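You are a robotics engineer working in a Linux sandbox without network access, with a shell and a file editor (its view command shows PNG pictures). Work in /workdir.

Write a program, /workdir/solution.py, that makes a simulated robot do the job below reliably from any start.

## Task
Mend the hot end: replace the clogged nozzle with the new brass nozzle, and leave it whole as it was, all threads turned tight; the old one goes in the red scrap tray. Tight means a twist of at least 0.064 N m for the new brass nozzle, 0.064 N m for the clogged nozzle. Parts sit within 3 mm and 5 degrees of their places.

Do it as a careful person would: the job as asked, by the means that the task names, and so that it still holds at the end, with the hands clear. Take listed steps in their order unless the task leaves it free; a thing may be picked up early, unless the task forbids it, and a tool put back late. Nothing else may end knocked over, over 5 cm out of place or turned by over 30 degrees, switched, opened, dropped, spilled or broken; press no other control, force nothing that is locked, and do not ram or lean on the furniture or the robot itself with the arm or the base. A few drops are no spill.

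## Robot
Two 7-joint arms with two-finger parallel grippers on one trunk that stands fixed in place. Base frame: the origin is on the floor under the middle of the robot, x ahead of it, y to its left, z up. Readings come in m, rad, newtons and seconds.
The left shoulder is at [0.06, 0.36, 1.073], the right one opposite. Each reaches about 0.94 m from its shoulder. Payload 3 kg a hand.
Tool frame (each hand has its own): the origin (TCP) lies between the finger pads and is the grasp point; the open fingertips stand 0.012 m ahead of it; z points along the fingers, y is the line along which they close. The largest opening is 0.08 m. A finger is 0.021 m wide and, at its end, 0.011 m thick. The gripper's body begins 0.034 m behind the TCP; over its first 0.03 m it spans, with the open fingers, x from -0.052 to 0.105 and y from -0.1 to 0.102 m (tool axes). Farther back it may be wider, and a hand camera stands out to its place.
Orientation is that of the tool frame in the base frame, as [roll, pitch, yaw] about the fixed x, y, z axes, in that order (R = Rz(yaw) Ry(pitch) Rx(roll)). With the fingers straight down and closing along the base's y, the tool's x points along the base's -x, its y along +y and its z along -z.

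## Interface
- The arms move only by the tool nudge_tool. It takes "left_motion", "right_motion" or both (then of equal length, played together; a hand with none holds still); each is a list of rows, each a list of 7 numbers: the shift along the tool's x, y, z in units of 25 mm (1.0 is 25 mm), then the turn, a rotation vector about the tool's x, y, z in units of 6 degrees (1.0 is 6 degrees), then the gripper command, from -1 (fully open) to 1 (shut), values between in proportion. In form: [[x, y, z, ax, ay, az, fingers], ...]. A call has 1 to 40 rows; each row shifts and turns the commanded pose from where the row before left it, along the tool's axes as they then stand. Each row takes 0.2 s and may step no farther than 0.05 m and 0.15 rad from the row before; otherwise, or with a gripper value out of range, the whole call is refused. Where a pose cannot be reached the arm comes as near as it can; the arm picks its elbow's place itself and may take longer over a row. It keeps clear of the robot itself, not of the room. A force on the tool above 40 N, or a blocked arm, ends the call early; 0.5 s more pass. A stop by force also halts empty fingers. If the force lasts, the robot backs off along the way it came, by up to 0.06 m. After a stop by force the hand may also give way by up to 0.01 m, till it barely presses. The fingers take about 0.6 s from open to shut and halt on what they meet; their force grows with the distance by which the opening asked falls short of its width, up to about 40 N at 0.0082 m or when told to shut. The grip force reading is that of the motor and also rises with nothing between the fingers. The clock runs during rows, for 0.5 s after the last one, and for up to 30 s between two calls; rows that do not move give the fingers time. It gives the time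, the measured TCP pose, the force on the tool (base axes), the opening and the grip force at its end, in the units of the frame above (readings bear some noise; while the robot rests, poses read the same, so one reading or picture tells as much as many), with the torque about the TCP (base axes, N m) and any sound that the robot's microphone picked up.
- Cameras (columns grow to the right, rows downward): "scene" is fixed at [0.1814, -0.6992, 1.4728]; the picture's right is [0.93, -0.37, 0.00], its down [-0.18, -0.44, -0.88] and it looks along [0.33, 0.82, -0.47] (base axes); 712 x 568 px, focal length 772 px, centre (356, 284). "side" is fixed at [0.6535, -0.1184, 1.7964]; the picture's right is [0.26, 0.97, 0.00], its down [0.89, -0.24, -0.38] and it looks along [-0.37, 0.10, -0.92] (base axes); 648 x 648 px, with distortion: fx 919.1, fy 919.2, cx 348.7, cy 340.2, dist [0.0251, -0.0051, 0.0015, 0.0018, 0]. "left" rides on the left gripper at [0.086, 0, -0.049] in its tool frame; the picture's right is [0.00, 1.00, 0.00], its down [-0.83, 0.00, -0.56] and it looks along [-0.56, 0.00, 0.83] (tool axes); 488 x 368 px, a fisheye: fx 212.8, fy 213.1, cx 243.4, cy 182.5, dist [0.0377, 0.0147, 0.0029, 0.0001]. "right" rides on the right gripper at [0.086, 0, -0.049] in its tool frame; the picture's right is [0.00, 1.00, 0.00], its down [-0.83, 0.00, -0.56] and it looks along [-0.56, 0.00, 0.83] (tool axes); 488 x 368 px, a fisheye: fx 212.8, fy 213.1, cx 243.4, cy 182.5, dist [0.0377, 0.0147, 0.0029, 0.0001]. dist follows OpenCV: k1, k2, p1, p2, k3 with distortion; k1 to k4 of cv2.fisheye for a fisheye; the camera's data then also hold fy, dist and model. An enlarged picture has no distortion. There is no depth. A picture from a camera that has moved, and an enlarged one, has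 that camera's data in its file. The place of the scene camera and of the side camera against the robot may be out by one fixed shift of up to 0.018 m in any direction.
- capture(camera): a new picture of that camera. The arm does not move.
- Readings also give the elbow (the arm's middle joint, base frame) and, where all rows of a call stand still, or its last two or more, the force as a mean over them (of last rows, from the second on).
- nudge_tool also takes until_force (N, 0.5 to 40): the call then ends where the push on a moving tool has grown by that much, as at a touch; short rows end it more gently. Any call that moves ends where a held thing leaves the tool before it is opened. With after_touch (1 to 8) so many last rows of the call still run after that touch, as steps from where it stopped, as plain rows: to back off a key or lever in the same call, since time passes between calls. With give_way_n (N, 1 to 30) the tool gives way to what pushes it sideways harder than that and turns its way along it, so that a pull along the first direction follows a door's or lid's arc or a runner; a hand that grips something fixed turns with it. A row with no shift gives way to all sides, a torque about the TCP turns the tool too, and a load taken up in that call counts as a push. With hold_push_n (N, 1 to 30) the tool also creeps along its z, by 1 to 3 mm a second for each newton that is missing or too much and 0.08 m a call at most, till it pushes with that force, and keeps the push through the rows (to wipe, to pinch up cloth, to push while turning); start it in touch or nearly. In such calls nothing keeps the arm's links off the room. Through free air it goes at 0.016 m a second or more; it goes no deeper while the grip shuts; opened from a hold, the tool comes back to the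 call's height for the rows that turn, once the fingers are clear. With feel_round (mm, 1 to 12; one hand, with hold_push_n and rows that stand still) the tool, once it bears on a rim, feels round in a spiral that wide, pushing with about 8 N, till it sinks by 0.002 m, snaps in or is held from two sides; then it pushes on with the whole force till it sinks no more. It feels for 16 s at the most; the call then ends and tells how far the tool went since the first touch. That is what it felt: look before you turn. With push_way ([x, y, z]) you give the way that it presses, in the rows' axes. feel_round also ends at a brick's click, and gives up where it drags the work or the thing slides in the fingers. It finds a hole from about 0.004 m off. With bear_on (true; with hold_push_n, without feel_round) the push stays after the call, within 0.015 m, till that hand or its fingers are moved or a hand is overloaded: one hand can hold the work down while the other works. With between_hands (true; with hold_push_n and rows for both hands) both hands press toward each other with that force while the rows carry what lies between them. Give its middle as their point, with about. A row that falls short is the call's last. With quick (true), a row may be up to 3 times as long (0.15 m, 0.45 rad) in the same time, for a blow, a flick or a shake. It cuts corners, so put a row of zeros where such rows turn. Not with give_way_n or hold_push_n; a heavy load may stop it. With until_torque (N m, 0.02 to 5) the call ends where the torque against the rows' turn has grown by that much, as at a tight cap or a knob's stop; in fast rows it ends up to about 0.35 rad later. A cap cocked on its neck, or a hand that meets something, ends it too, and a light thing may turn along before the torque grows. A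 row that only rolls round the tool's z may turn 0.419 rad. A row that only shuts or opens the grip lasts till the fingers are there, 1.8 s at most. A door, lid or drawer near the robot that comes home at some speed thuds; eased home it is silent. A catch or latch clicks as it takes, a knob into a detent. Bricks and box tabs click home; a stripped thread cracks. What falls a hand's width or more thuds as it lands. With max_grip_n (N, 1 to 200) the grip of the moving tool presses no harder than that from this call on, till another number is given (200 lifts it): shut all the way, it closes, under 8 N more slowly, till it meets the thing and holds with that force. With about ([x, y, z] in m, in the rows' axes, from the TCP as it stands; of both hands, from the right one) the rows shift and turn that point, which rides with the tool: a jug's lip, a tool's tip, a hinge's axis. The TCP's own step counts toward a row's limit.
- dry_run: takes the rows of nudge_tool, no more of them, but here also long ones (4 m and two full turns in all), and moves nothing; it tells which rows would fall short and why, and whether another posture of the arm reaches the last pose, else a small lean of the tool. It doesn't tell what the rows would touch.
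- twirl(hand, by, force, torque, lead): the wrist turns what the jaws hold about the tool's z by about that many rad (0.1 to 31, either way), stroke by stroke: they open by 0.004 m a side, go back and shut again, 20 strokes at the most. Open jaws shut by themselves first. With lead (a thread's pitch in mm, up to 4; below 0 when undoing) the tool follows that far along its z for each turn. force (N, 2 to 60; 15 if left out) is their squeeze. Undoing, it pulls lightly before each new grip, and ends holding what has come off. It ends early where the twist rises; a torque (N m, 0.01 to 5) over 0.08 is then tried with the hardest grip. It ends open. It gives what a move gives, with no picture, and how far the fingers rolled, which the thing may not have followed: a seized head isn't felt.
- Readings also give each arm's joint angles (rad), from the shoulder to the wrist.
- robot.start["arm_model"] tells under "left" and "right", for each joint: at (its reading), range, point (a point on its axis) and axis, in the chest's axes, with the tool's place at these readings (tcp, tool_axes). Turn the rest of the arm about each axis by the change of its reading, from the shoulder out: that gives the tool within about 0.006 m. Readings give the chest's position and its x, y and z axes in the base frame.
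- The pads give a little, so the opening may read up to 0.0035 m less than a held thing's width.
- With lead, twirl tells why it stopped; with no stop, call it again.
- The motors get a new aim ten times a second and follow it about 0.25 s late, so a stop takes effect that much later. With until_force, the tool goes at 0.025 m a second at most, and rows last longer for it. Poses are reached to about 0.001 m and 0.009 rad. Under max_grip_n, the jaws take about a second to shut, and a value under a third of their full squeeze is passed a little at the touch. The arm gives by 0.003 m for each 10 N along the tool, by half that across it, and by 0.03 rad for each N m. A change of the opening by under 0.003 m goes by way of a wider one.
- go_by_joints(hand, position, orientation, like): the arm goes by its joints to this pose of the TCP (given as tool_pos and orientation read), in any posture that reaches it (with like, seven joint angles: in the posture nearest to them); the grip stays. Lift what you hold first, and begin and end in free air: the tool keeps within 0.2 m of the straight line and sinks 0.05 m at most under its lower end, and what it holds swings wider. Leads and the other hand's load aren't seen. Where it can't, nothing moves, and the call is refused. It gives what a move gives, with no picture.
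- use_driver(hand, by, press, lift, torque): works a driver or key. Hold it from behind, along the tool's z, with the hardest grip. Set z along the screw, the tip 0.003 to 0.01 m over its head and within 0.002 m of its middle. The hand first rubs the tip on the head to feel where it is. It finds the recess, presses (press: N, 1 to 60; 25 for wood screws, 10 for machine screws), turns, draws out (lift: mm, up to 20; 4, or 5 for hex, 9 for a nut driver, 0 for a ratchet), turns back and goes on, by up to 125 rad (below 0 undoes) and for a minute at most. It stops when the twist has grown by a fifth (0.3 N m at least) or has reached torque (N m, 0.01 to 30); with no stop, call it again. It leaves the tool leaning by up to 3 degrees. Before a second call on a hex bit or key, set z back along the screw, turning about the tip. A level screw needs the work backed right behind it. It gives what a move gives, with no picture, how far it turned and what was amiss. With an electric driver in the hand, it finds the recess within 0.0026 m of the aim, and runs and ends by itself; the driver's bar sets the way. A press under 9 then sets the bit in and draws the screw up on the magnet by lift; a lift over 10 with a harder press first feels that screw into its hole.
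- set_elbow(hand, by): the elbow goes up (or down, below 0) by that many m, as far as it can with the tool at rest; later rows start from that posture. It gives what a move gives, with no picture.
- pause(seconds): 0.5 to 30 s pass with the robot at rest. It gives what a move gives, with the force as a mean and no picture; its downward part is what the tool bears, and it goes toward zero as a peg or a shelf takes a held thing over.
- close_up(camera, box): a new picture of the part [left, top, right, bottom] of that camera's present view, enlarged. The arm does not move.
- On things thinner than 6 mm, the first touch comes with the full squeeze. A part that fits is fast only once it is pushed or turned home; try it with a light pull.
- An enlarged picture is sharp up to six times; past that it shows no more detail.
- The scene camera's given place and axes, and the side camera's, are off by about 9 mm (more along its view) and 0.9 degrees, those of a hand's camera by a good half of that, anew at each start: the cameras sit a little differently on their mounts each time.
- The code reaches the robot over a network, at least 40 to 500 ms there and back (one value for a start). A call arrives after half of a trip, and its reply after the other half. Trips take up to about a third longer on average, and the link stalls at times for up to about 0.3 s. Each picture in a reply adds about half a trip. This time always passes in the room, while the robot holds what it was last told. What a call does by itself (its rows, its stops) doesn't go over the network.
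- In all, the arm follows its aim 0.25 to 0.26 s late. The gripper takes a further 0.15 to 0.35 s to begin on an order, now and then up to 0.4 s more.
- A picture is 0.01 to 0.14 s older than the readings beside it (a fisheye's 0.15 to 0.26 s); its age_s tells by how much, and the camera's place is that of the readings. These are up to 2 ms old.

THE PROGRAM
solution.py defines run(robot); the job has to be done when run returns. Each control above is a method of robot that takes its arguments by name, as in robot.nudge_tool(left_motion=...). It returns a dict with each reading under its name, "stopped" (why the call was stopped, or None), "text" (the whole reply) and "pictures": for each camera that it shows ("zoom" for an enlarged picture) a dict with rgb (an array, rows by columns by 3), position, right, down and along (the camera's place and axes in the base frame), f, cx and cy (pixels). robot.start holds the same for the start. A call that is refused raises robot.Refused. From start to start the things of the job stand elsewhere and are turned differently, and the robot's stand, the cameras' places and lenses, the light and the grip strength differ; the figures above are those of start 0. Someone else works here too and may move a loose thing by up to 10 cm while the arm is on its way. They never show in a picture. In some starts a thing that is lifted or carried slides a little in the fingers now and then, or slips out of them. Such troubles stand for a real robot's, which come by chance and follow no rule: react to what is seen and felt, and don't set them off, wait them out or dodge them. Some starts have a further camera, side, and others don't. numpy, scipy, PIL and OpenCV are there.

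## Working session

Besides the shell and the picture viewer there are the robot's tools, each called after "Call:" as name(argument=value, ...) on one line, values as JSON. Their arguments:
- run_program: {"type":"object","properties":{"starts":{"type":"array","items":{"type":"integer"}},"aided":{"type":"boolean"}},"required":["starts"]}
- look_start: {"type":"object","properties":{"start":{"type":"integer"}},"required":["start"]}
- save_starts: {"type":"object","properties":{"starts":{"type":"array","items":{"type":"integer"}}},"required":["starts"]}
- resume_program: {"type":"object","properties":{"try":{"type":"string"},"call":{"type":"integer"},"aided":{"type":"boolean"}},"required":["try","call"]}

Start 0 reads:
time: 0.0
left_tool_pos: [0.4554, 0.1673, 1.2618]
left_orientation: [-3.141, 0.0, -3.141]
left_ft_force: [0.1, 0.4, 0.0]
left_wrist_torque: [0.0, 0.0, -0.02]
left_gripper_width: 0.0801
left_gripper_force: 0.1
left_joint angles: [0.265, -0.365, 0.15, 1.96, 0.054, 1.543, 0.405]
left_elbow: [0.0197, 0.3569, 1.3953]
right_tool_pos: [0.5795, -0.3057, 1.2182]
right_orientation: [-3.141, 0.0, 3.141]
right_ft_force: [0.5, 0.5, -0.5]
right_wrist_torque: [-0.01, -0.02, 0.0]
right_gripper_width: 0.0799
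right_gripper_force: 0.1
right_joint angles: [0.073, -0.124, 0.03, 1.834, 0.003, 1.431, 0.101]
right_elbow: [0.1013, -0.3586, 1.3972]
chest position: [-0.0, -0.0, 1.073]
chest axes: [[1.0, 0.0, 0.0], [0.0, 1.0, 0.0], [0.0, 0.0, 1.0]]
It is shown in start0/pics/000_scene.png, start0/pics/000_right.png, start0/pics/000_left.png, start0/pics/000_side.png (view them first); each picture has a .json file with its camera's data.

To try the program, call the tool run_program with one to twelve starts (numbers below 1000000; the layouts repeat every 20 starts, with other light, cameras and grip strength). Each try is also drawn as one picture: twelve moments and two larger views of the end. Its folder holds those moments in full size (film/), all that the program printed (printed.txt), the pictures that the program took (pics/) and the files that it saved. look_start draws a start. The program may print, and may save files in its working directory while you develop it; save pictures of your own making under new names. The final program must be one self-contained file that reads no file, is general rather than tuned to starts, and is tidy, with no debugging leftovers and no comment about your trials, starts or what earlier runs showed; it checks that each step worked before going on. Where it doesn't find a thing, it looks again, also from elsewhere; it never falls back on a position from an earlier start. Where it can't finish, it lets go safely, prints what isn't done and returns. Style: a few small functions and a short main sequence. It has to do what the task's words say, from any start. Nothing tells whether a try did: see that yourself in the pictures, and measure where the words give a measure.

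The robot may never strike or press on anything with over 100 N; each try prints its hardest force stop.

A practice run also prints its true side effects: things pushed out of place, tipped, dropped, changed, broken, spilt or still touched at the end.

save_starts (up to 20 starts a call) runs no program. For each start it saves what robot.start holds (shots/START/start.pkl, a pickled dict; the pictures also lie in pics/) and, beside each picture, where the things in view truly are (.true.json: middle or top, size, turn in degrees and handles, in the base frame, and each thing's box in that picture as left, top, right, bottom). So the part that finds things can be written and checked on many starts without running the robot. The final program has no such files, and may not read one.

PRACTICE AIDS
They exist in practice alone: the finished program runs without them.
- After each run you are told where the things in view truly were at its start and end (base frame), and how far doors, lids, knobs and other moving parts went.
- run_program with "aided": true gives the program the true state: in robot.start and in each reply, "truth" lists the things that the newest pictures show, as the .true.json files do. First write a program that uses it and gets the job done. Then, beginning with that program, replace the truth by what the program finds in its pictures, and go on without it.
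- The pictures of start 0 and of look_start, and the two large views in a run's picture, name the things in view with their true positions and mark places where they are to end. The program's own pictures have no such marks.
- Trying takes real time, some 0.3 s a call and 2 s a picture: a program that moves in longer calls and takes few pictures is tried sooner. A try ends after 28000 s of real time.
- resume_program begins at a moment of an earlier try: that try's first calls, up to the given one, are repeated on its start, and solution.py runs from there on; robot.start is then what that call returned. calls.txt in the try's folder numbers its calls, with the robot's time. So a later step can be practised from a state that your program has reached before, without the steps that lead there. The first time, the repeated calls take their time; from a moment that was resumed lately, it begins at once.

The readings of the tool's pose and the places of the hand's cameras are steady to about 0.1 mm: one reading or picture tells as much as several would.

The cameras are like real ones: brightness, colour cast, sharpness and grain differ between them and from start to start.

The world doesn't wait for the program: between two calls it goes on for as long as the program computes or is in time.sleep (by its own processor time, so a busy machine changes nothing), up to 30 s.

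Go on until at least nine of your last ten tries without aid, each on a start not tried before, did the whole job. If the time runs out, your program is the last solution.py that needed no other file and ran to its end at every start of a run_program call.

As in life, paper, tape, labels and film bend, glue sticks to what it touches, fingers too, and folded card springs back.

```bash
cd /workdir; ls -laR . | head -50; cat start0/pics/*.json; nproc; free -g; python3 -c "import cv2, numpy, scipy; print(cv2.__version__, numpy.__version__, scipy.__version__)"
```

```text
.:
total 16
drwxr-xr-x  4 agent agent 4096 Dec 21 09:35 .
drwxr-xr-x 22 root  root  4096 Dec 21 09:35 ..
drwxr-xr-x  2 agent agent 4096 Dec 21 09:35 pics
drwxr-xr-x  3 agent agent 4096 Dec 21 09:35 start0

./pics:
total 8
drwxr-xr-x 2 agent agent 4096 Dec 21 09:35 .
drwxr-xr-x 4 agent agent 4096 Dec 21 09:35 ..

./start0:
total 12
drwxr-xr-x 3 agent agent 4096 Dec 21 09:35 .
drwxr-xr-x 4 agent agent 4096 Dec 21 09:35 ..
drwxr-xr-x 2 agent agent 4096 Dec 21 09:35 pics

./start0/pics:
total 1548
drwxr-xr-x 2 agent agent   4096 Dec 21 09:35 .
drwxr-xr-x 3 agent agent   4096 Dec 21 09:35 ..
-rw-r--r-- 1 agent agent    269 Jan  1  1970 000_left.json
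-rw-r--r-- 1 agent agent 236745 Jan  1  1970 000_left.png
-rw-r--r-- 1 agent agent    272 Jan  1  1970 000_right.json
-rw-r--r-- 1 agent agent 224026 Jan  1  1970 000_right.png
-rw-r--r-- 1 agent agent    199 Jan  1  1970 000_scene.json
-rw-r--r-- 1 agent agent 582157 Jan  1  1970 000_scene.png
-rw-r--r-- 1 agent agent    275 Jan  1  1970 000_side.json
-rw-r--r-- 1 agent agent 510376 Jan  1  1970 000_side.png
{"position": [0.3704, 0.1673, 1.3114], "right": [-0.0, 1.0, -0.0008], "down": [0.8266, 0.0005, 0.5627], "along": [0.5627, -0.0006, -0.8266], "f": 212.8, "cx": 243.4, "cy": 182.5, "fy": 213.1, "dist": [0.0377, 0.0147, 0.0029, 0.0001], "model": "fisheye", "age_s": 0.238}{"position": [0.4939, -0.3052, 1.267], "right": [-0.0003, 1.0, -0.0006], "down": [0.8266, 0.0006, 0.5629], "along": [0.5629, -0.0003, -0.8266], "f": 212.8, "cx": 243.4, "cy": 182.5, "fy": 213.1, "dist": [0.0377, 0.0147, 0.0029, 0.0001], "model": "fisheye", "age_s": 0.184}{"position": [0.1814, -0.6992, 1.4728], "right": [0.9277, -0.3734, 0.0], "down": [-0.1765, -0.4385, -0.8812], "along": [0.3291, 0.8175, -0.4727], "f": 771.8, "cx": 356.0, "cy": 284.0, "age_s": 0.074}{"position": [0.6535, -0.1184, 1.7964], "right": [0.2557, 0.9667, 0.0], "down": [0.8929, -0.2362, -0.3834], "along": [-0.3706, 0.098, -0.9236], "f": 919.1, "cx": 348.7, "cy": 340.2, "fy": 919.2, "dist": [0.0251, -0.0051, 0.0015, 0.0018, 0], "model": "radial", "age_s": 0.086}2
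               total        used        free      shared  buff/cache   available
Mem:               3           0           3           0           0           3
Swap:              0           0           0
4.12.0 2.3.5 1.16.1
```

View /workdir/start0/pics/000_scene.png

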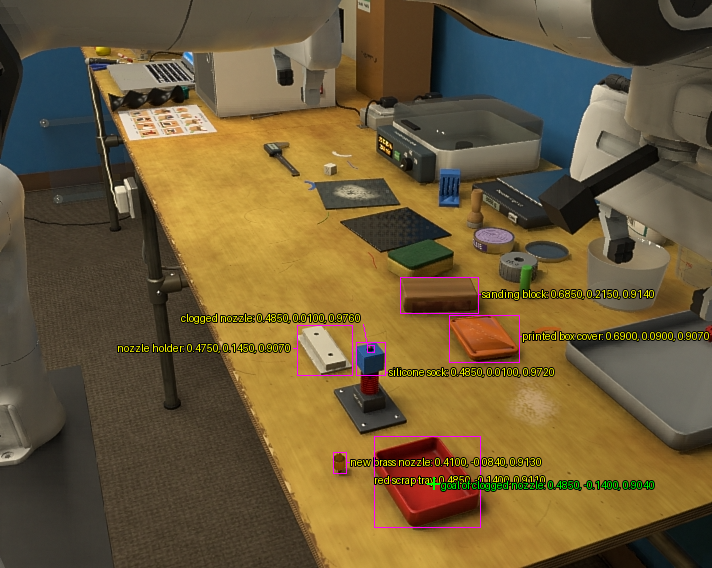

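View /workdir/start0/pics/000_side.png

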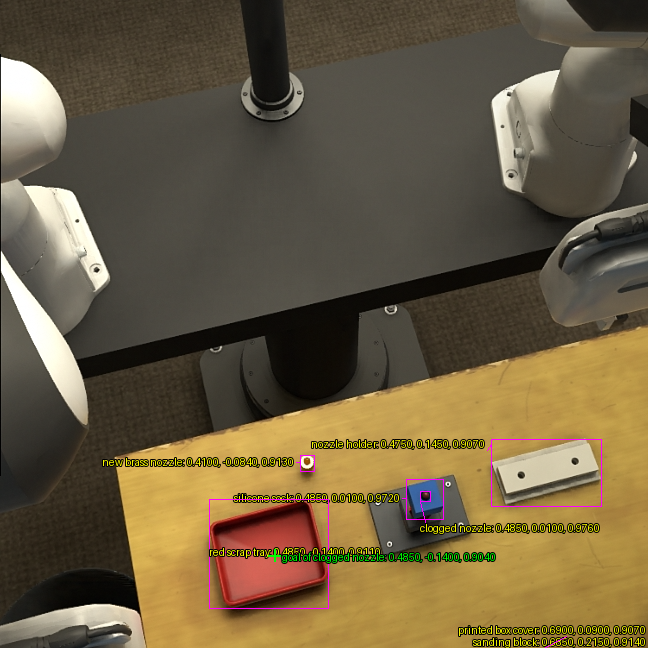

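View /workdir/start0/pics/000_left.png

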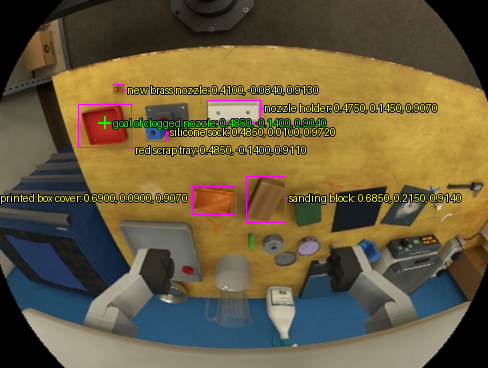

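View /workdir/start0/pics/000_right.png

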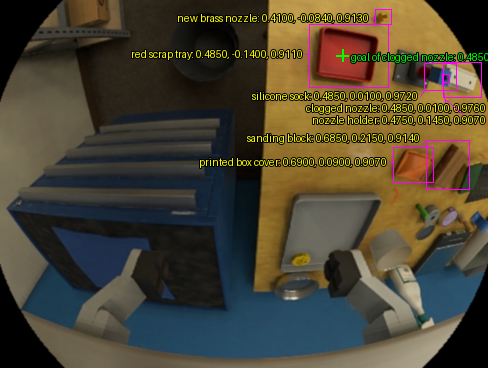

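Call:
save_starts(starts=[0,1,2,3,4,5,6,7,8,9,10,11,12,13,14,15,16,17,18,19])

```text
shots/0: start.pkl, pics/000_scene.true.json, pics/000_right.true.json, pics/000_left.true.json, pics/000_side.true.json
shots/1: start.pkl, pics/000_scene.true.json, pics/000_right.true.json, pics/000_left.true.json, pics/000_side.true.json
shots/2: start.pkl, pics/000_scene.true.json, pics/000_right.true.json, pics/000_left.true.json, pics/000_side.true.json
shots/3: start.pkl, pics/000_scene.true.json, pics/000_right.true.json, pics/000_left.true.json, pics/000_side.true.json
shots/4: start.pkl, pics/000_scene.true.json, pics/000_right.true.json, pics/000_left.true.json, pics/000_side.true.json
shots/5: start.pkl, pics/000_scene.true.json, pics/000_right.true.json, pics/000_left.true.json, pics/000_side.true.json
shots/6: start.pkl, pics/000_scene.true.json, pics/000_right.true.json, pics/000_left.true.json, pics/000_side.true.json
shots/7: start.pkl, pics/000_scene.true.json, pics/000_right.true.json, pics/000_left.true.json, pics/000_side.true.json
shots/8: start.pkl, pics/000_scene.true.json, pics/000_right.true.json, pics/000_left.true.json, pics/000_side.true.json
shots/9: start.pkl, pics/000_scene.true.json, pics/000_right.true.json, pics/000_left.true.json, pics/000_side.true.json
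shots/10: start.pkl, pics/000_scene.true.json, pics/000_right.true.json, pics/000_left.true.json, pics/000_side.true.json
shots/11: start.pkl, pics/000_scene.true.json, pics/000_right.true.json, pics/000_left.true.json, pics/000_side.true.json
shots/12: start.pkl, pics/000_scene.true.json, pics/000_right.true.json, pics/000_left.true.json, pics/000_side.true.json
shots/13: start.pkl, pics/000_scene.true.json, pics/000_right.true.json, pics/000_left.true.json, pics/000_side.true.json
shots/14: start.pkl, pics/000_scene.true.json, pics/000_right.true.json, pics/000_left.true.json, pics/000_side.true.json
shots/15: start.pkl, pics/000_scene.true.json, pics/000_right.true.json, pics/000_left.true.json, pics/000_side.true.json
shots/16: start.pkl, pics/000_scene.true.json, pics/000_right.true.json, pics/000_left.true.json, pics/000_side.true.json
shots/17: start.pkl, pics/000_scene.true.json, pics/000_right.true.json, pics/000_left.true.json, pics/000_side.true.json
shots/18: start.pkl, pics/000_scene.true.json, pics/000_right.true.json, pics/000_left.true.json, pics/000_side.true.json
shots/19: start.pkl, pics/000_scene.true.json, pics/000_right.true.json, pics/000_left.true.json, pics/000_side.true.json
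```

```bash
cd /workdir; ls shots/0 shots/0/pics; cat shots/0/pics/000_scene.true.json; echo; python3 -c "
import pickle
d=pickle.load(open('shots/0/start.pkl','rb'))
for k,v in d.items():
    if k=='pictures':
        for c,p in v.items(): print(c,{a:(b.shape if a=='rgb' else b) for a,b in p.items()})
    else: print(k,':',v)
"
```

```text
shots/0:
pics
start.pkl

shots/0/pics:
000_left.json
000_left.png
000_left.true.json
000_right.json
000_right.png
000_right.true.json
000_scene.json
000_scene.png
000_scene.true.json
000_side.json
000_side.png
000_side.true.json
{"time_s": 0.0, "things": [{"name": "new brass nozzle", "centre": [0.41, -0.084, 0.913], "size": [0.014, 0.014, 0.027], "yaw": -115.0, "tilt": 0, "foot_top_z": [0.9, 0.927], "box": [333, 452, 346, 473]}, {"name": "silicone sock", "centre": [0.485, 0.01, 0.972], "size": [0.026, 0.026, 0.024], "yaw": -90.0, "tilt": 0, "foot_top_z": [0.96, 0.984], "box": [356, 342, 385, 375]}, {"name": "clogged nozzle", "centre": [0.485, 0.01, 0.976], "size": [0.014, 0.014, 0.027], "yaw": -90.0, "tilt": 0, "foot_top_z": [0.962, 0.989], "box": [367, 345, 374, 352]}, {"name": "scrap", "top": [0.485, -0.14, 0.904], "size": [0.094, 0.074], "yaw": -90.0}, {"name": "nozzle holder", "centre": [0.475, 0.145, 0.907], "size": [0.1, 0.044, 0.015], "yaw": -90.0, "tilt": 0, "foot_top_z": [0.9, 0.915], "box": [297, 325, 352, 375]}, {"name": "red scrap tray", "centre": [0.485, -0.14, 0.911], "size": [0.1, 0.08, 0.022], "yaw": -90.0, "tilt": 0, "foot_top_z": [0.9, 0.922], "box": [374, 436, 480, 527]}, {"name": "sanding block", "centre": [0.685, 0.215, 0.914], "size": [0.11, 0.063, 0.029], "yaw": -18.0, "tilt": 0, "foot_top_z": [0.9, 0.929], "box": [400, 277, 478, 313]}, {"name": "printed box cover", "centre": [0.69, 0.09, 0.907], "size": [0.1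, 0.07, 0.014], "yaw": -99.0, "tilt": 0, "foot_top_z": [0.9, 0.914], "box": [449, 315, 519, 362]}]}
stopped : None
text : time: 0.0
left_tool_pos: [0.4554, 0.1673, 1.2618]
left_orientation: [-3.141, 0.0, -3.141]
left_ft_force: [0.1, 0.4, 0.0]
left_wrist_torque: [0.0, 0.0, -0.02]
left_gripper_width: 0.0801
left_gripper_force: 0.1
left_joint angles: [0.265, -0.365, 0.15, 1.96, 0.054, 1.543, 0.405]
left_elbow: [0.0197, 0.3569, 1.3953]
right_tool_pos: [0.5795, -0.3057, 1.2182]
right_orientation: [-3.141, 0.0, 3.141]
right_ft_force: [0.5, 0.5, -0.5]
right_wrist_torque: [-0.01, -0.02, 0.0]
right_gripper_width: 0.0799
right_gripper_force: 0.1
right_joint angles: [0.073, -0.124, 0.03, 1.834, 0.003, 1.431, 0.101]
right_elbow: [0.1013, -0.3586, 1.3972]
chest position: [-0.0, -0.0, 1.073]
chest axes: [[1.0, 0.0, 0.0], [0.0, 1.0, 0.0], [0.0, 0.0, 1.0]]
time : 0.0
left_tool_pos : [0.4554, 0.1673, 1.2618]
left_orientation : [-3.141, 0.0, -3.141]
left_ft_force : [0.1, 0.4, 0.0]
left_wrist_torque : [0.0, 0.0, -0.02]
left_gripper_width : 0.0801
left_gripper_force : 0.1
left_joint angles : [0.265, -0.365, 0.15, 1.96, 0.054, 1.543, 0.405]
left_elbow : [0.0197, 0.3569, 1.3953]
right_tool_pos : [0.5795, -0.3057, 1.2182]
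right_orientation : [-3.141, 0.0, 3.141]
right_ft_force : [0.5, 0.5, -0.5]
right_wrist_torque : [-0.01, -0.02, 0.0]
right_gripper_width : 0.0799
right_gripper_force : 0.1
right_joint angles : [0.073, -0.124, 0.03, 1.834, 0.003, 1.431, 0.101]
right_elbow : [0.1013, -0.3586, 1.3972]
chest position : [-0.0, -0.0, 1.073]
chest axes : [[1.0, 0.0, 0.0], [0.0, 1.0, 0.0], [0.0, 0.0, 1.0]]
scene {'position': array([ 0.1814, -0.6992,  1.4728]), 'right': array([ 0.9277, -0.3734,  0.    ]), 'down': array([-0.1765, -0.4385, -0.8812]), 'along': array([ 0.3291,  0.8175, -0.4727]), 'f': 771.8, 'cx': 356.0, 'cy': 284.0, 'age_s': 0.074, 'rgb': (568, 712, 3)}
right {'position': array([ 0.4939, -0.3052,  1.267 ]), 'right': array([-3.e-04,  1.e+00, -6.e-04]), 'down': array([8.266e-01, 6.000e-04, 5.629e-01]), 'along': array([ 5.629e-01, -3.000e-04, -8.266e-01]), 'f': 212.8, 'cx': 243.4, 'cy': 182.5, 'fy': 213.1, 'dist': array([0.0377, 0.0147, 0.0029, 0.0001]), 'model': 'fisheye', 'age_s': 0.184, 'rgb': (368, 488, 3)}
left {'position': array([0.3704, 0.1673, 1.3114]), 'right': array([-0.e+00,  1.e+00, -8.e-04]), 'down': array([8.266e-01, 5.000e-04, 5.627e-01]), 'along': array([ 5.627e-01, -6.000e-04, -8.266e-01]), 'f': 212.8, 'cx': 243.4, 'cy': 182.5, 'fy': 213.1, 'dist': array([0.0377, 0.0147, 0.0029, 0.0001]), 'model': 'fisheye', 'age_s': 0.238, 'rgb': (368, 488, 3)}
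side {'position': array([ 0.6535, -0.1184,  1.7964]), 'right': array([0.2557, 0.9667, 0.    ]), 'down': array([ 0.8929, -0.2362, -0.3834]), 'along': array([-0.3706,  0.098 , -0.9236]), 'f': 919.1, 'cx': 348.7, 'cy': 340.2, 'fy': 919.2, 'dist': array([ 0.0251, -0.0051,  0.0015,  0.0018,  0.    ]), 'model': 'radial', 'age_s': 0.086, 'rgb': (648, 648, 3)}
arm_model : {'left': {'at': [0.26494, -0.36547, 0.15062, 1.96053, 0.05376, 1.5427, 0.40422], 'range': [[-2.86234, 2.86234], [-1.72788, 1.72788], [-2.86234, 2.86234], [0.10472, 3.03687], [-2.86234, 2.86234], [-0.57596, 3.12414], [-3.64774, 2.07694]], 'point': [[0.06, 0.36, 0.0], [0.06, 0.36, 0.0], [-0.049, 0.3896, 0.2951], [0.0213, 0.3577, 0.3243], [0.3746, 0.2017, 0.3959], [0.3746, 0.2017, 0.3959], [0.4555, 0.1671, 0.2889]], 'axis': [[0.0, 0.0, -1.0], [0.2619, 0.9651, 0.0], [0.3449, -0.0936, -0.9339], [0.3942, 0.9175, 0.0536], [-0.919, 0.3932, 0.028], [0.3934, 0.9194, -0.0001], [0.0, 0.0001, 1.0]], 'slides': [False, False, False, False, False, False, False], 'tcp': [0.4555, 0.1671, 0.1889], 'tool_axes': [[-1.0, 0.0001, 0.0], [0.0001, 1.0, -0.0001], [0.0, -0.0001, -1.0]]}, 'right': {'at': [0.07313, -0.12409, 0.02897, 1.83382, 0.00367, 1.43187, 0.1014], 'range': [[-2.86234, 2.86234], [-1.72788, 1.72788], [-2.86234, 2.86234], [0.10472, 3.03687], [-2.86234, 2.86234], [-0.57596, 3.12414], [-3.64774, 2.07694]], 'point': [[0.06, -0.36, 0.0], [0.06, -0.36, 0.0], [0.021, -0.3629, 0.3136], [0.1024, -0.3545, 0.3238], [0.4921, -0.3146, 0.3523], [0.4921, -0.3146, 0.3523], [0.5796, -0.3057, 0.2453]], 'axis': [[0.0, 0.0, 1.0], [-0.0731, 0.9973, 0.0], [-0.1235, -0.0091, 0.9923], [-0.1016, 0.9948, -0.0036], [0.9853, 0.1002, -0.1385], [-0.1011, 0.9949, 0.0], [-0.0001, 0.0, -1.0]], 'slides': [False, False, False, False, False, False, False],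 'tcp': [0.5796, -0.3057, 0.1453], 'tool_axes': [[-1.0, 0.0, 0.0001], [0.0, 1.0, 0.0], [-0.0001, 0.0, -1.0]]}}
```

```bash
cd /workdir; python3 -c "
import pickle,json,glob
import numpy as np
for s in range(20):
    d=pickle.load(open(f'shots/{s}/start.pkl','rb'))
    print('== start',s, list(d['pictures']), d['left_tool_pos'], d['right_tool_pos'], d['chest position'])
    T={}
    for f in glob.glob(f'shots/{s}/pics/*.true.json'):
        for t in json.load(open(f))['things']: T[t['name']]=t
    for n in sorted(T):
        t=T[n]
        if n=='scrap': continue
        print('   ',n,t.get('centre'),t['size'],t['yaw'],t.get('tilt'),t.get('foot_top_z'))
"
python3 -c "
from PIL import Image
for k in range(2):
    W=Image.new('RGB',(4*500,3*400))
    for i in range(10):
        im=Image.open(f'/workdir/shots/{k*10+i}/pics/000_scene.png'); im.thumbnail((500,400))
        W.paste(im,((i%4)*500,(i//4)*400))
    W.save(f'/workdir/m_scene{k}.png')
"
```

```text
== start 0 ['scene', 'right', 'left', 'side'] [0.4554, 0.1673, 1.2618] [0.5795, -0.3057, 1.2182] [-0.0, -0.0, 1.073]
    clogged nozzle [0.485, 0.01, 0.976] [0.014, 0.014, 0.027] -90.0 0 [0.962, 0.989]
    new brass nozzle [0.41, -0.084, 0.913] [0.014, 0.014, 0.027] -115.0 0 [0.9, 0.927]
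    nozzle holder [0.475, 0.145, 0.907] [0.1, 0.044, 0.015] -90.0 0 [0.9, 0.915]
    printed box cover [0.69, 0.09, 0.907] [0.1, 0.07, 0.014] -99.0 0 [0.9, 0.914]
    red scrap tray [0.485, -0.14, 0.911] [0.1, 0.08, 0.022] -90.0 0 [0.9, 0.922]
    sanding block [0.685, 0.215, 0.914] [0.11, 0.063, 0.029] -18.0 0 [0.9, 0.929]
    silicone sock [0.485, 0.01, 0.972] [0.026, 0.026, 0.024] -90.0 0 [0.96, 0.984]
== start 1 ['scene', 'right', 'left', 'side'] [0.4982, 0.3202, 1.2328] [0.6122, -0.2453, 1.2594] [-0.0, 0.0001, 1.0731]
    bed glue tin [0.72, 0.41, 0.91] [0.07, 0.07, 0.02] -114.0 0 [0.9, 0.92]
    clogged nozzle [0.335, 0.06, 0.976] [0.014, 0.014, 0.027] -90.0 0 [0.962, 0.989]
    felt dauber [0.735, 0.5, 0.935] [0.03, 0.03, 0.07] -90.0 0 [0.9, 0.97]
    filament end [0.5, 0.435, 0.901] [0.062, 0.013, 0.002] -90.0 0 [0.9, 0.902]
    new brass nozzle [0.274, 0.036, 0.913] [0.014, 0.014, 0.027] -84.0 0 [0.9, 0.927]
    nozzle holder [0.325, 0.195, 0.907] [0.1, 0.044, 0.015] -90.0 0 [0.9, 0.915]
    peeled brim [0.635, 0.126, 0.9] [0.051, 0.032, 0.001] 40.0 0 [0.9, 0.901]
    printed box cover [0.54, 0.14, 0.907] [0.1, 0.07, 0.014] -99.0 0 [0.9, 0.914]
    printed fit gauge [0.7, 0.3, 0.914] [0.06, 0.06, 0.028] -70.0 0 [0.9, 0.928]
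    printed test pin [0.67, 0.235, 0.925] [0.016, 0.016, 0.05] -90.0 0 [0.9, 0.95]
    sample tray [0.76, -0.04, 0.914] [0.22, 0.28, 0.028] -90.0 0 [0.9, 0.928]
    sanding block [0.535, 0.265, 0.914] [0.11, 0.063, 0.029] -18.0 0 [0.9, 0.929]
    silicone sock [0.335, 0.06, 0.972] [0.026, 0.026, 0.024] -90.0 0 [0.96, 0.984]
    spare build plate [0.59, 0.54, 0.902] [0.15, 0.15, 0.004] -83.0 0 [0.9, 0.904]Traceback (most recent call last):
  File "<string>", line 13, in <module>
    print('   ',n,t.get('centre'),t['size'],t['yaw'],t.get('tilt'),t.get('foot_top_z'))
                                  ~^^^^^^^^
KeyError: 'size'
```

View /workdir/m_scene0.png

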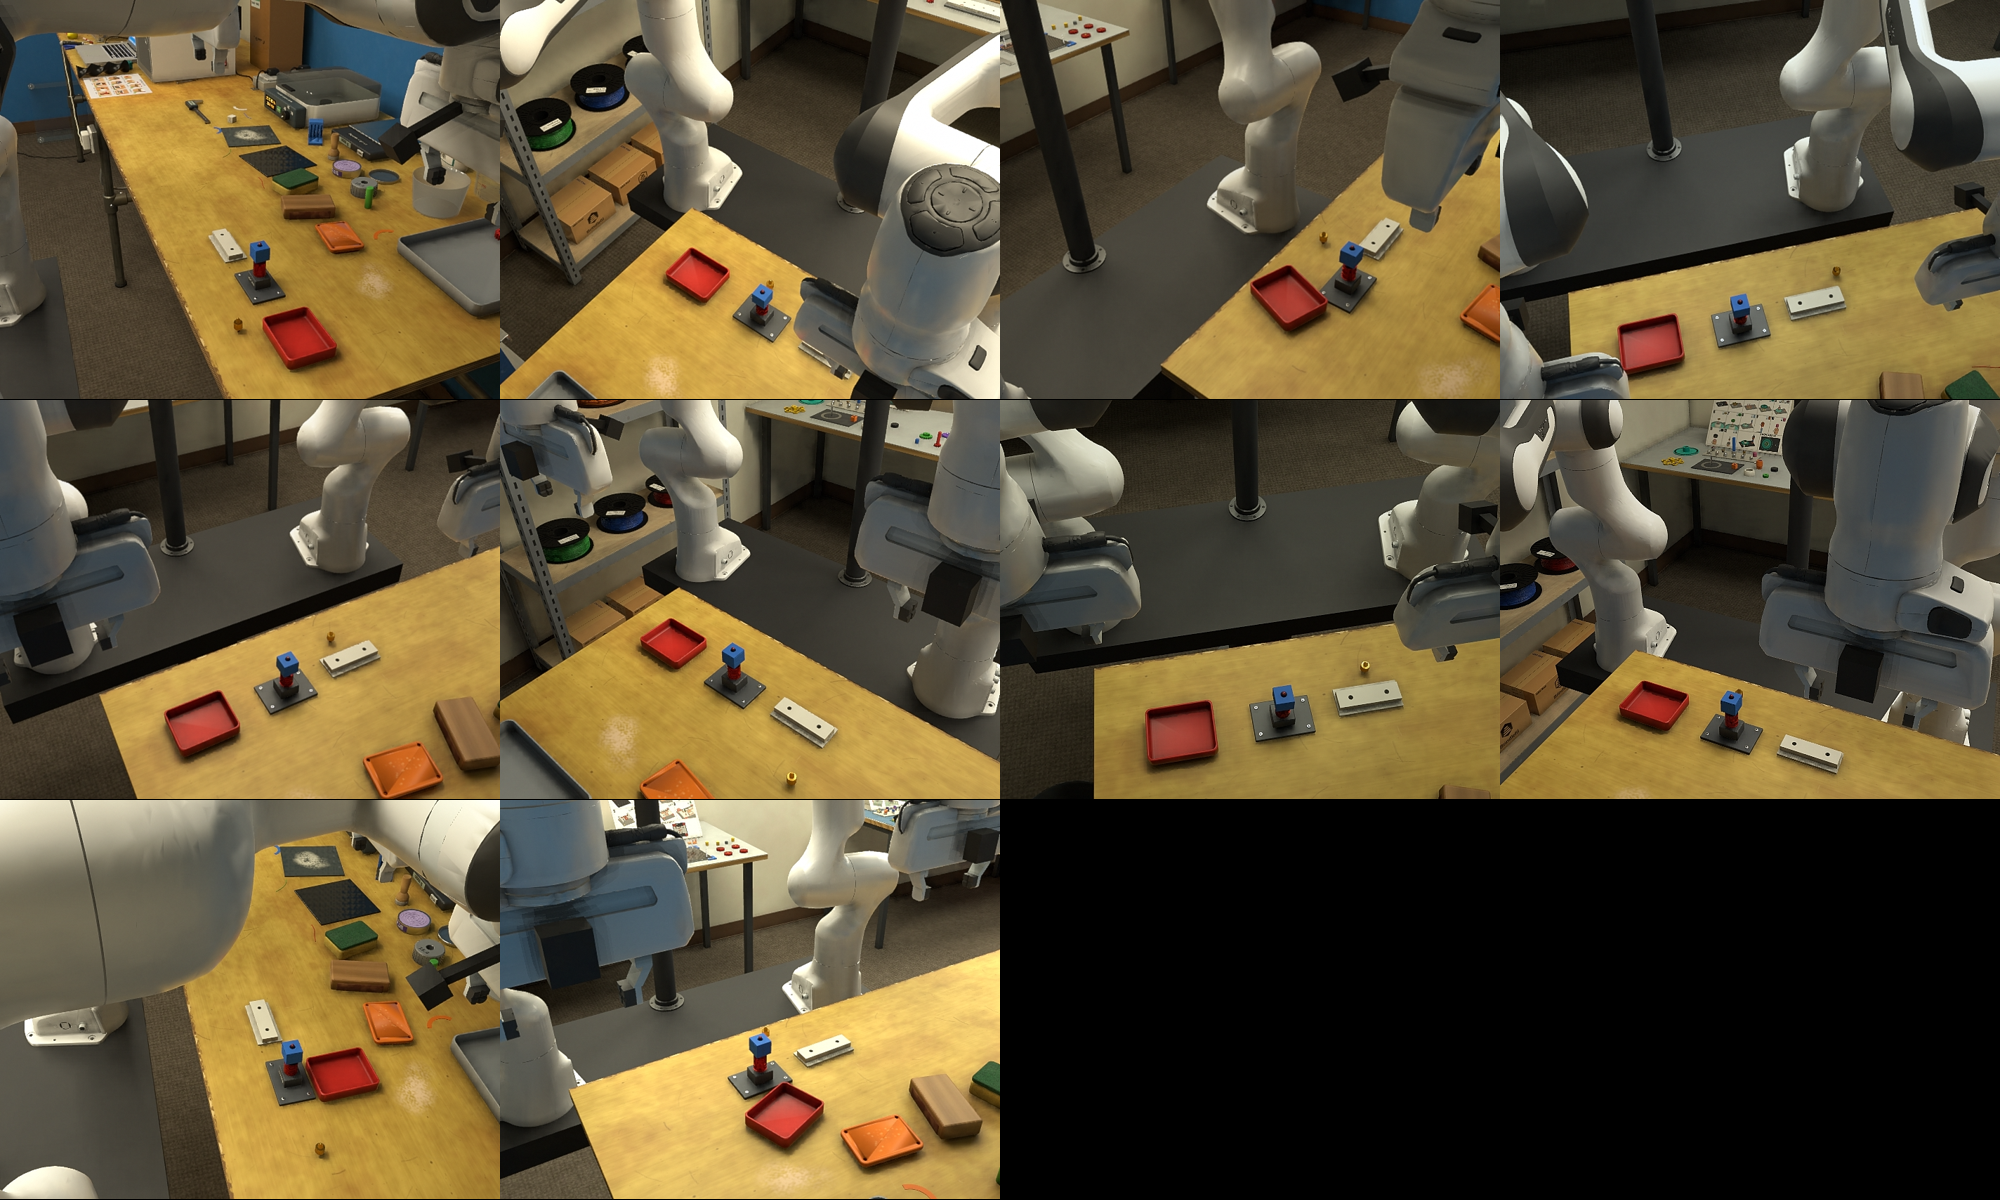

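```bash
cd /workdir; python3 -c "
import pickle,json,glob
import numpy as np
names=set()
for s in range(20):
    d=pickle.load(open(f'shots/{s}/start.pkl','rb'))
    print('== start',s, list(d['pictures']), d['left_tool_pos'], d['right_tool_pos'], d['chest position'], d['left_orientation'], d['pictures']['left']['rgb'].shape, d['pictures']['left']['f'], d['pictures']['left'].get('model'))
    T={}
    for f in glob.glob(f'shots/{s}/pics/*.true.json'):
        for t in json.load(open(f))['things']: T[t['name']]=t
    names|=set(T)
    for n in ['clogged nozzle','new brass nozzle','nozzle holder','red scrap tray']:
        t=T.get(n)
        if t is None: print('   ',n,None); continue
        print('   ',n,t.get('centre'),t['size'],t['yaw'],t.get('tilt'),t.get('foot_top_z'))
print(names)
"

```

```text
== start 0 ['scene', 'right', 'left', 'side'] [0.4554, 0.1673, 1.2618] [0.5795, -0.3057, 1.2182] [-0.0, -0.0, 1.073] [-3.141, 0.0, -3.141] (368, 488, 3) 212.8 fisheye
    clogged nozzle [0.485, 0.01, 0.976] [0.014, 0.014, 0.027] -90.0 0 [0.962, 0.989]
    new brass nozzle [0.41, -0.084, 0.913] [0.014, 0.014, 0.027] -115.0 0 [0.9, 0.927]
    nozzle holder [0.475, 0.145, 0.907] [0.1, 0.044, 0.015] -90.0 0 [0.9, 0.915]
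    red scrap tray [0.485, -0.14, 0.911] [0.1, 0.08, 0.022] -90.0 0 [0.9, 0.922]
== start 1 ['scene', 'right', 'left', 'side'] [0.4982, 0.3202, 1.2328] [0.6122, -0.2453, 1.2594] [-0.0, 0.0001, 1.0731] [-3.142, 0.0, -3.141] (368, 488, 3) 212.8 fisheye
    clogged nozzle [0.335, 0.06, 0.976] [0.014, 0.014, 0.027] -90.0 0 [0.962, 0.989]
    new brass nozzle [0.274, 0.036, 0.913] [0.014, 0.014, 0.027] -84.0 0 [0.9, 0.927]
    nozzle holder [0.325, 0.195, 0.907] [0.1, 0.044, 0.015] -90.0 0 [0.9, 0.915]
    red scrap tray None
== start 2 ['scene', 'right', 'left', 'side'] [0.4558, 0.3191, 1.245] [0.5435, -0.0808, 1.2753] [-0.0002, -0.0001, 1.0729] [-3.142, 0.0, -3.141] (368, 488, 3) 212.8 fisheye
    clogged nozzle [0.385, 0.11, 0.976] [0.014, 0.014, 0.027] -90.0 0 [0.962, 0.989]
    new brass nozzle [0.299, 0.181, 0.913] [0.014, 0.014, 0.027] 121.0 0 [0.9, 0.927]
    nozzle holder [0.375, 0.245, 0.907] [0.1, 0.044, 0.015] -90.0 0 [0.9, 0.915]
    red scrap tray [0.326, 0.031, 0.911] [0.1, 0.08, 0.022] 160.0 0 [0.9, 0.922]
== start 3 ['scene', 'right', 'left', 'side'] [0.6003, 0.3214, 1.1931] [0.6377, -0.1917, 1.2022] [-0.0001, -0.0001, 1.073] [3.141, 0.0, -3.141] (368, 488, 3) 212.8 fisheye
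    clogged nozzle [0.435, 0.06, 0.976] [0.014, 0.014, 0.027] -90.0 0 [0.962, 0.989]
    new brass nozzle [0.379, 0.249, 0.913] [0.014, 0.014, 0.027] 97.0 0 [0.9, 0.927]
    nozzle holder [0.425, 0.195, 0.907] [0.1, 0.044, 0.015] -90.0 0 [0.9, 0.915]
    red scrap tray [0.435, -0.09, 0.911] [0.1, 0.08, 0.022] -90.0 0 [0.9, 0.922]
== start 4 ['scene', 'right', 'left', 'side'] [0.5826, 0.2096, 1.2011] [0.5949, -0.3542, 1.274] [-0.0001, 0.0, 1.0728] [3.141, 0.0, -3.142] (368, 488, 3) 212.8 fisheye
    clogged nozzle [0.485, -0.04, 0.976] [0.014, 0.014, 0.027] -90.0 0 [0.962, 0.989]
    new brass nozzle [0.422, 0.087, 0.913] [0.014, 0.014, 0.027] 173.0 0 [0.9, 0.927]
    nozzle holder [0.475, 0.095, 0.907] [0.1, 0.044, 0.015] -90.0 0 [0.9, 0.915]
    red scrap tray [0.485, -0.19, 0.911] [0.1, 0.08, 0.022] -90.0 0 [0.9, 0.922]
== start 5 ['scene', 'right', 'left', 'side'] [0.4822, 0.4333, 1.2417] [0.555, -0.0728, 1.2433] [0.0, -0.0001, 1.0729] [-3.142, 0.0, -3.141] (368, 488, 3) 212.8 fisheye
    clogged nozzle [0.435, 0.11, 0.976] [0.014, 0.014, 0.027] -90.0 0 [0.962, 0.989]
    new brass nozzle [0.522, 0.294, 0.913] [0.014, 0.014, 0.027] -108.0 0 [0.9, 0.927]
    nozzle holder [0.425, 0.245, 0.907] [0.1, 0.044, 0.015] -90.0 0 [0.9, 0.915]
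    red scrap tray [0.435, -0.04, 0.911] [0.1, 0.08, 0.022] -90.0 0 [0.9, 0.922]
== start 6 ['scene', 'right', 'left', 'side'] [0.5338, 0.1274, 1.243] [0.4662, -0.2828, 1.2512] [0.0001, -0.0001, 1.073] [-3.141, 0.0, -3.142] (368, 488, 3) 212.8 fisheye
    clogged nozzle [0.435, -0.04, 0.976] [0.014, 0.014, 0.027] -90.0 0 [0.962, 0.989]
    new brass nozzle [0.378, 0.103, 0.913] [0.014, 0.014, 0.027] -99.0 0 [0.9, 0.927]
    nozzle holder [0.425, 0.095, 0.907] [0.1, 0.044, 0.015] -90.0 0 [0.9, 0.915]
    red scrap tray [0.435, -0.19, 0.911] [0.1, 0.08, 0.022] -90.0 0 [0.9, 0.922]
== start 7 ['scene', 'right', 'left', 'side'] [0.5331, 0.2916, 1.2316] [0.6628, -0.1523, 1.1878] [0.0002, -0.0, 1.0732] [3.141, 0.0, -3.142] (368, 488, 3) 212.8 fisheye
    clogged nozzle [0.335, 0.06, 0.976] [0.014, 0.014, 0.027] -90.0 0 [0.962, 0.989]
    new brass nozzle [0.252, 0.036, 0.913] [0.014, 0.014, 0.027] -136.0 0 [0.9, 0.927]
    nozzle holder [0.325, 0.195, 0.907] [0.1, 0.044, 0.015] -90.0 0 [0.9, 0.915]
    red scrap tray None
== start 8 ['scene', 'right', 'left', 'side'] [0.532, 0.0949, 1.2148] [0.5062, -0.2748, 1.2422] [-0.0, -0.0001, 1.0729] [3.141, 0.0, -3.141] (368, 488, 3) 212.8 fisheye
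    clogged nozzle [0.385, -0.04, 0.976] [0.014, 0.014, 0.027] -90.0 0 [0.962, 0.989]
    new brass nozzle [0.389, -0.178, 0.913] [0.014, 0.014, 0.027] -59.0 0 [0.9, 0.927]
    nozzle holder [0.375, 0.095, 0.907] [0.1, 0.044, 0.015] -90.0 0 [0.9, 0.915]
    red scrap tray [0.468, -0.054, 0.911] [0.1, 0.08, 0.022] -178.0 0 [0.9, 0.922]
== start 9 ['scene', 'right', 'left', 'side'] [0.4862, 0.1969, 1.225] [0.6099, -0.3382, 1.2636] [-0.0, 0.0, 1.0729] [-3.141, 0.0, 3.141] (368, 488, 3) 212.8 fisheye
    clogged nozzle [0.385, -0.04, 0.976] [0.014, 0.014, 0.027] -90.0 0 [0.962, 0.989]
    new brass nozzle [0.288, 0.027, 0.913] [0.014, 0.014, 0.027] 73.0 0 [0.9, 0.927]
    nozzle holder [0.375, 0.095, 0.907] [0.1, 0.044, 0.015] -90.0 0 [0.9, 0.915]
    red scrap tray [0.48, -0.052, 0.911] [0.1, 0.08, 0.022] -69.0 0 [0.9, 0.922]
== start 10 ['scene', 'right', 'left', 'side'] [0.4501, 0.332, 1.2663] [0.6194, -0.129, 1.2104] [0.0, -0.0002, 1.0729] [3.141, 0.0, 3.141] (368, 488, 3) 212.8 fisheye
    clogged nozzle [0.335, 0.06, 0.976] [0.014, 0.014, 0.027] -90.0 0 [0.962, 0.989]
    new brass nozzle [0.239, 0.089, 0.913] [0.014, 0.014, 0.027] 162.0 0 [0.9, 0.927]
    nozzle holder [0.325, 0.195, 0.907] [0.1, 0.044, 0.015] -90.0 0 [0.9, 0.915]
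    red scrap tray [0.41, 0.143, 0.911] [0.1, 0.08, 0.022] 105.0 0 [0.9, 0.922]
== start 11 ['scene', 'right', 'left', 'side'] [0.5246, 0.2485, 1.2366] [0.5347, -0.2738, 1.1786] [-0.0, 0.0002, 1.0729] [-3.142, 0.0, 3.141] (368, 488, 3) 212.8 fisheye
    clogged nozzle [0.335, 0.01, 0.976] [0.014, 0.014, 0.027] -90.0 0 [0.962, 0.989]
    new brass nozzle [0.285, 0.078, 0.913] [0.014, 0.014, 0.027] -78.0 0 [0.9, 0.927]
    nozzle holder [0.325, 0.145, 0.907] [0.1, 0.044, 0.015] -90.0 0 [0.9, 0.915]
    red scrap tray [0.353, -0.087, 0.911] [0.1, 0.08, 0.022] -85.0 0 [0.9, 0.922]
== start 12 ['scene', 'right', 'left', 'side'] [0.6267, 0.2575, 1.2138] [0.5747, -0.3333, 1.2126] [-0.0002, 0.0001, 1.0731] [3.141, 0.0, -3.141] (368, 488, 3) 212.8 fisheye
    clogged nozzle [0.285, -0.04, 0.976] [0.014, 0.014, 0.027] -90.0 0 [0.962, 0.989]
    new brass nozzle [0.219, 0.017, 0.913] [0.014, 0.014, 0.027] -179.0 0 [0.9, 0.927]
    nozzle holder None
    red scrap tray None
== start 13 ['scene', 'right', 'left', 'side'] [0.5879, 0.1114, 1.2426] [0.4291, -0.3432, 1.175] [0.0001, -0.0001, 1.0731] [-3.142, 0.0, -3.141] (368, 488, 3) 212.8 fisheye
    clogged nozzle [0.335, -0.09, 0.976] [0.014, 0.014, 0.027] -90.0 0 [0.962, 0.989]
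    new brass nozzle [0.425, -0.107, 0.913] [0.014, 0.014, 0.027] -151.0 0 [0.9, 0.927]
    nozzle holder None
    red scrap tray [0.412, 0.012, 0.911] [0.1, 0.08, 0.022] 100.0 0 [0.9, 0.922]
== start 14 ['scene', 'right', 'left', 'side'] [0.5888, 0.2707, 1.2547] [0.6063, -0.212, 1.2229] [0.0, -0.0, 1.0727] [-3.141, 0.0, -3.141] (368, 488, 3) 212.8 fisheye
    clogged nozzle [0.335, 0.01, 0.976] [0.014, 0.014, 0.027] -90.0 0 [0.962, 0.989]
    new brass nozzle [0.477, 0.008, 0.913] [0.014, 0.014, 0.027] 126.0 0 [0.9, 0.927]
    nozzle holder None
    red scrap tray None
== start 15 ['scene', 'right', 'left', 'side'] [0.5039, 0.3595, 1.2662] [0.608, -0.0803, 1.2443] [0.0001, -0.0001, 1.073] [-3.141, 0.0, -3.141] (368, 488, 3) 212.8 fisheye
    clogged nozzle [0.385, 0.06, 0.976] [0.014, 0.014, 0.027] -90.0 0 [0.962, 0.989]
    new brass nozzle [0.342, 0.28, 0.913] [0.014, 0.014, 0.027] 140.0 0 [0.9, 0.927]
    nozzle holder [0.375, 0.195, 0.907] [0.1, 0.044, 0.015] -90.0 0 [0.9, 0.915]
    red scrap tray [0.473, 0.084, 0.911] [0.1, 0.08, 0.022] -4.0 0 [0.9, 0.922]
== start 16 ['scene', 'right', 'left', 'side'] [0.5059, 0.1562, 1.1846] [0.6269, -0.2663, 1.2031] [-0.0, -0.0001, 1.0729] [3.141, 0.0, -3.141] (368, 488, 3) 212.8 fisheye
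    clogged nozzle [0.485, -0.04, 0.976] [0.014, 0.014, 0.027] -90.0 0 [0.962, 0.989]
    new brass nozzle [0.534, 0.048, 0.913] [0.014, 0.014, 0.027] -37.0 0 [0.9, 0.927]
    nozzle holder [0.475, 0.095, 0.907] [0.1, 0.044, 0.015] -90.0 0 [0.9, 0.915]
    red scrap tray [0.554, -0.1, 0.911] [0.1, 0.08, 0.022] -108.0 0 [0.9, 0.922]
== start 17 ['scene', 'right', 'left', 'side'] [0.504, 0.2506, 1.2226] [0.5636, -0.2122, 1.2726] [-0.0001, -0.0001, 1.0731] [3.142, 0.0, -3.141] (368, 488, 3) 212.8 fisheye
    clogged nozzle [0.335, 0.01, 0.976] [0.014, 0.014, 0.027] -90.0 0 [0.962, 0.989]
    new brass nozzle [0.263, 0.043, 0.913] [0.014, 0.014, 0.027] 71.0 0 [0.9, 0.927]
    nozzle holder [0.325, 0.145, 0.907] [0.1, 0.044, 0.015] -90.0 0 [0.9, 0.915]
    red scrap tray None
== start 18 ['scene', 'right', 'left', 'side'] [0.4593, 0.3237, 1.2113] [0.6339, -0.1661, 1.2183] [0.0001, 0.0001, 1.0729] [3.141, 0.0, -3.141] (368, 488, 3) 212.8 fisheye
    clogged nozzle [0.385, 0.06, 0.976] [0.014, 0.014, 0.027] -90.0 0 [0.962, 0.989]
    new brass nozzle [0.459, 0.128, 0.913] [0.014, 0.014, 0.027] 4.0 0 [0.9, 0.927]
    nozzle holder [0.375, 0.195, 0.907] [0.1, 0.044, 0.015] -90.0 0 [0.9, 0.915]
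    red scrap tray [0.471, 0.011, 0.911] [0.1, 0.08, 0.022] 47.0 0 [0.9, 0.922]
== start 19 ['scene', 'right', 'left', 'side'] [0.5519, 0.308, 1.1716] [0.4879, -0.1981, 1.2214] [-0.0, 0.0, 1.0729] [3.142, 0.0, 3.141] (368, 488, 3) 212.8 fisheye
    clogged nozzle [0.435, 0.06, 0.976] [0.014, 0.014, 0.027] -90.0 0 [0.962, 0.989]
    new brass nozzle [0.456, 0.026, 0.919] [0.014, 0.014, 0.027] -85.0 0 [0.906, 0.933]
    nozzle holder [0.425, 0.195, 0.907] [0.1, 0.044, 0.015] -90.0 0 [0.9, 0.915]
    red scrap tray [0.435, -0.09, 0.911] [0.1, 0.08, 0.022] -90.0 0 [0.9, 0.922]
{'soaking tub', 'spare build plate', 'clogged nozzle', 'sanding block', 'printed test pin', 'felt dauber', 'sample gear', 'printed fit gauge', 'glue tin lid', 'printed box cover', 'filament end', 'bed glue tin', 'sponge', 'sample tray', 'new brass nozzle', 'red scrap tray', 'nozzle holder', 'silicone sock', 'peeled brim', 'scrap'}
```

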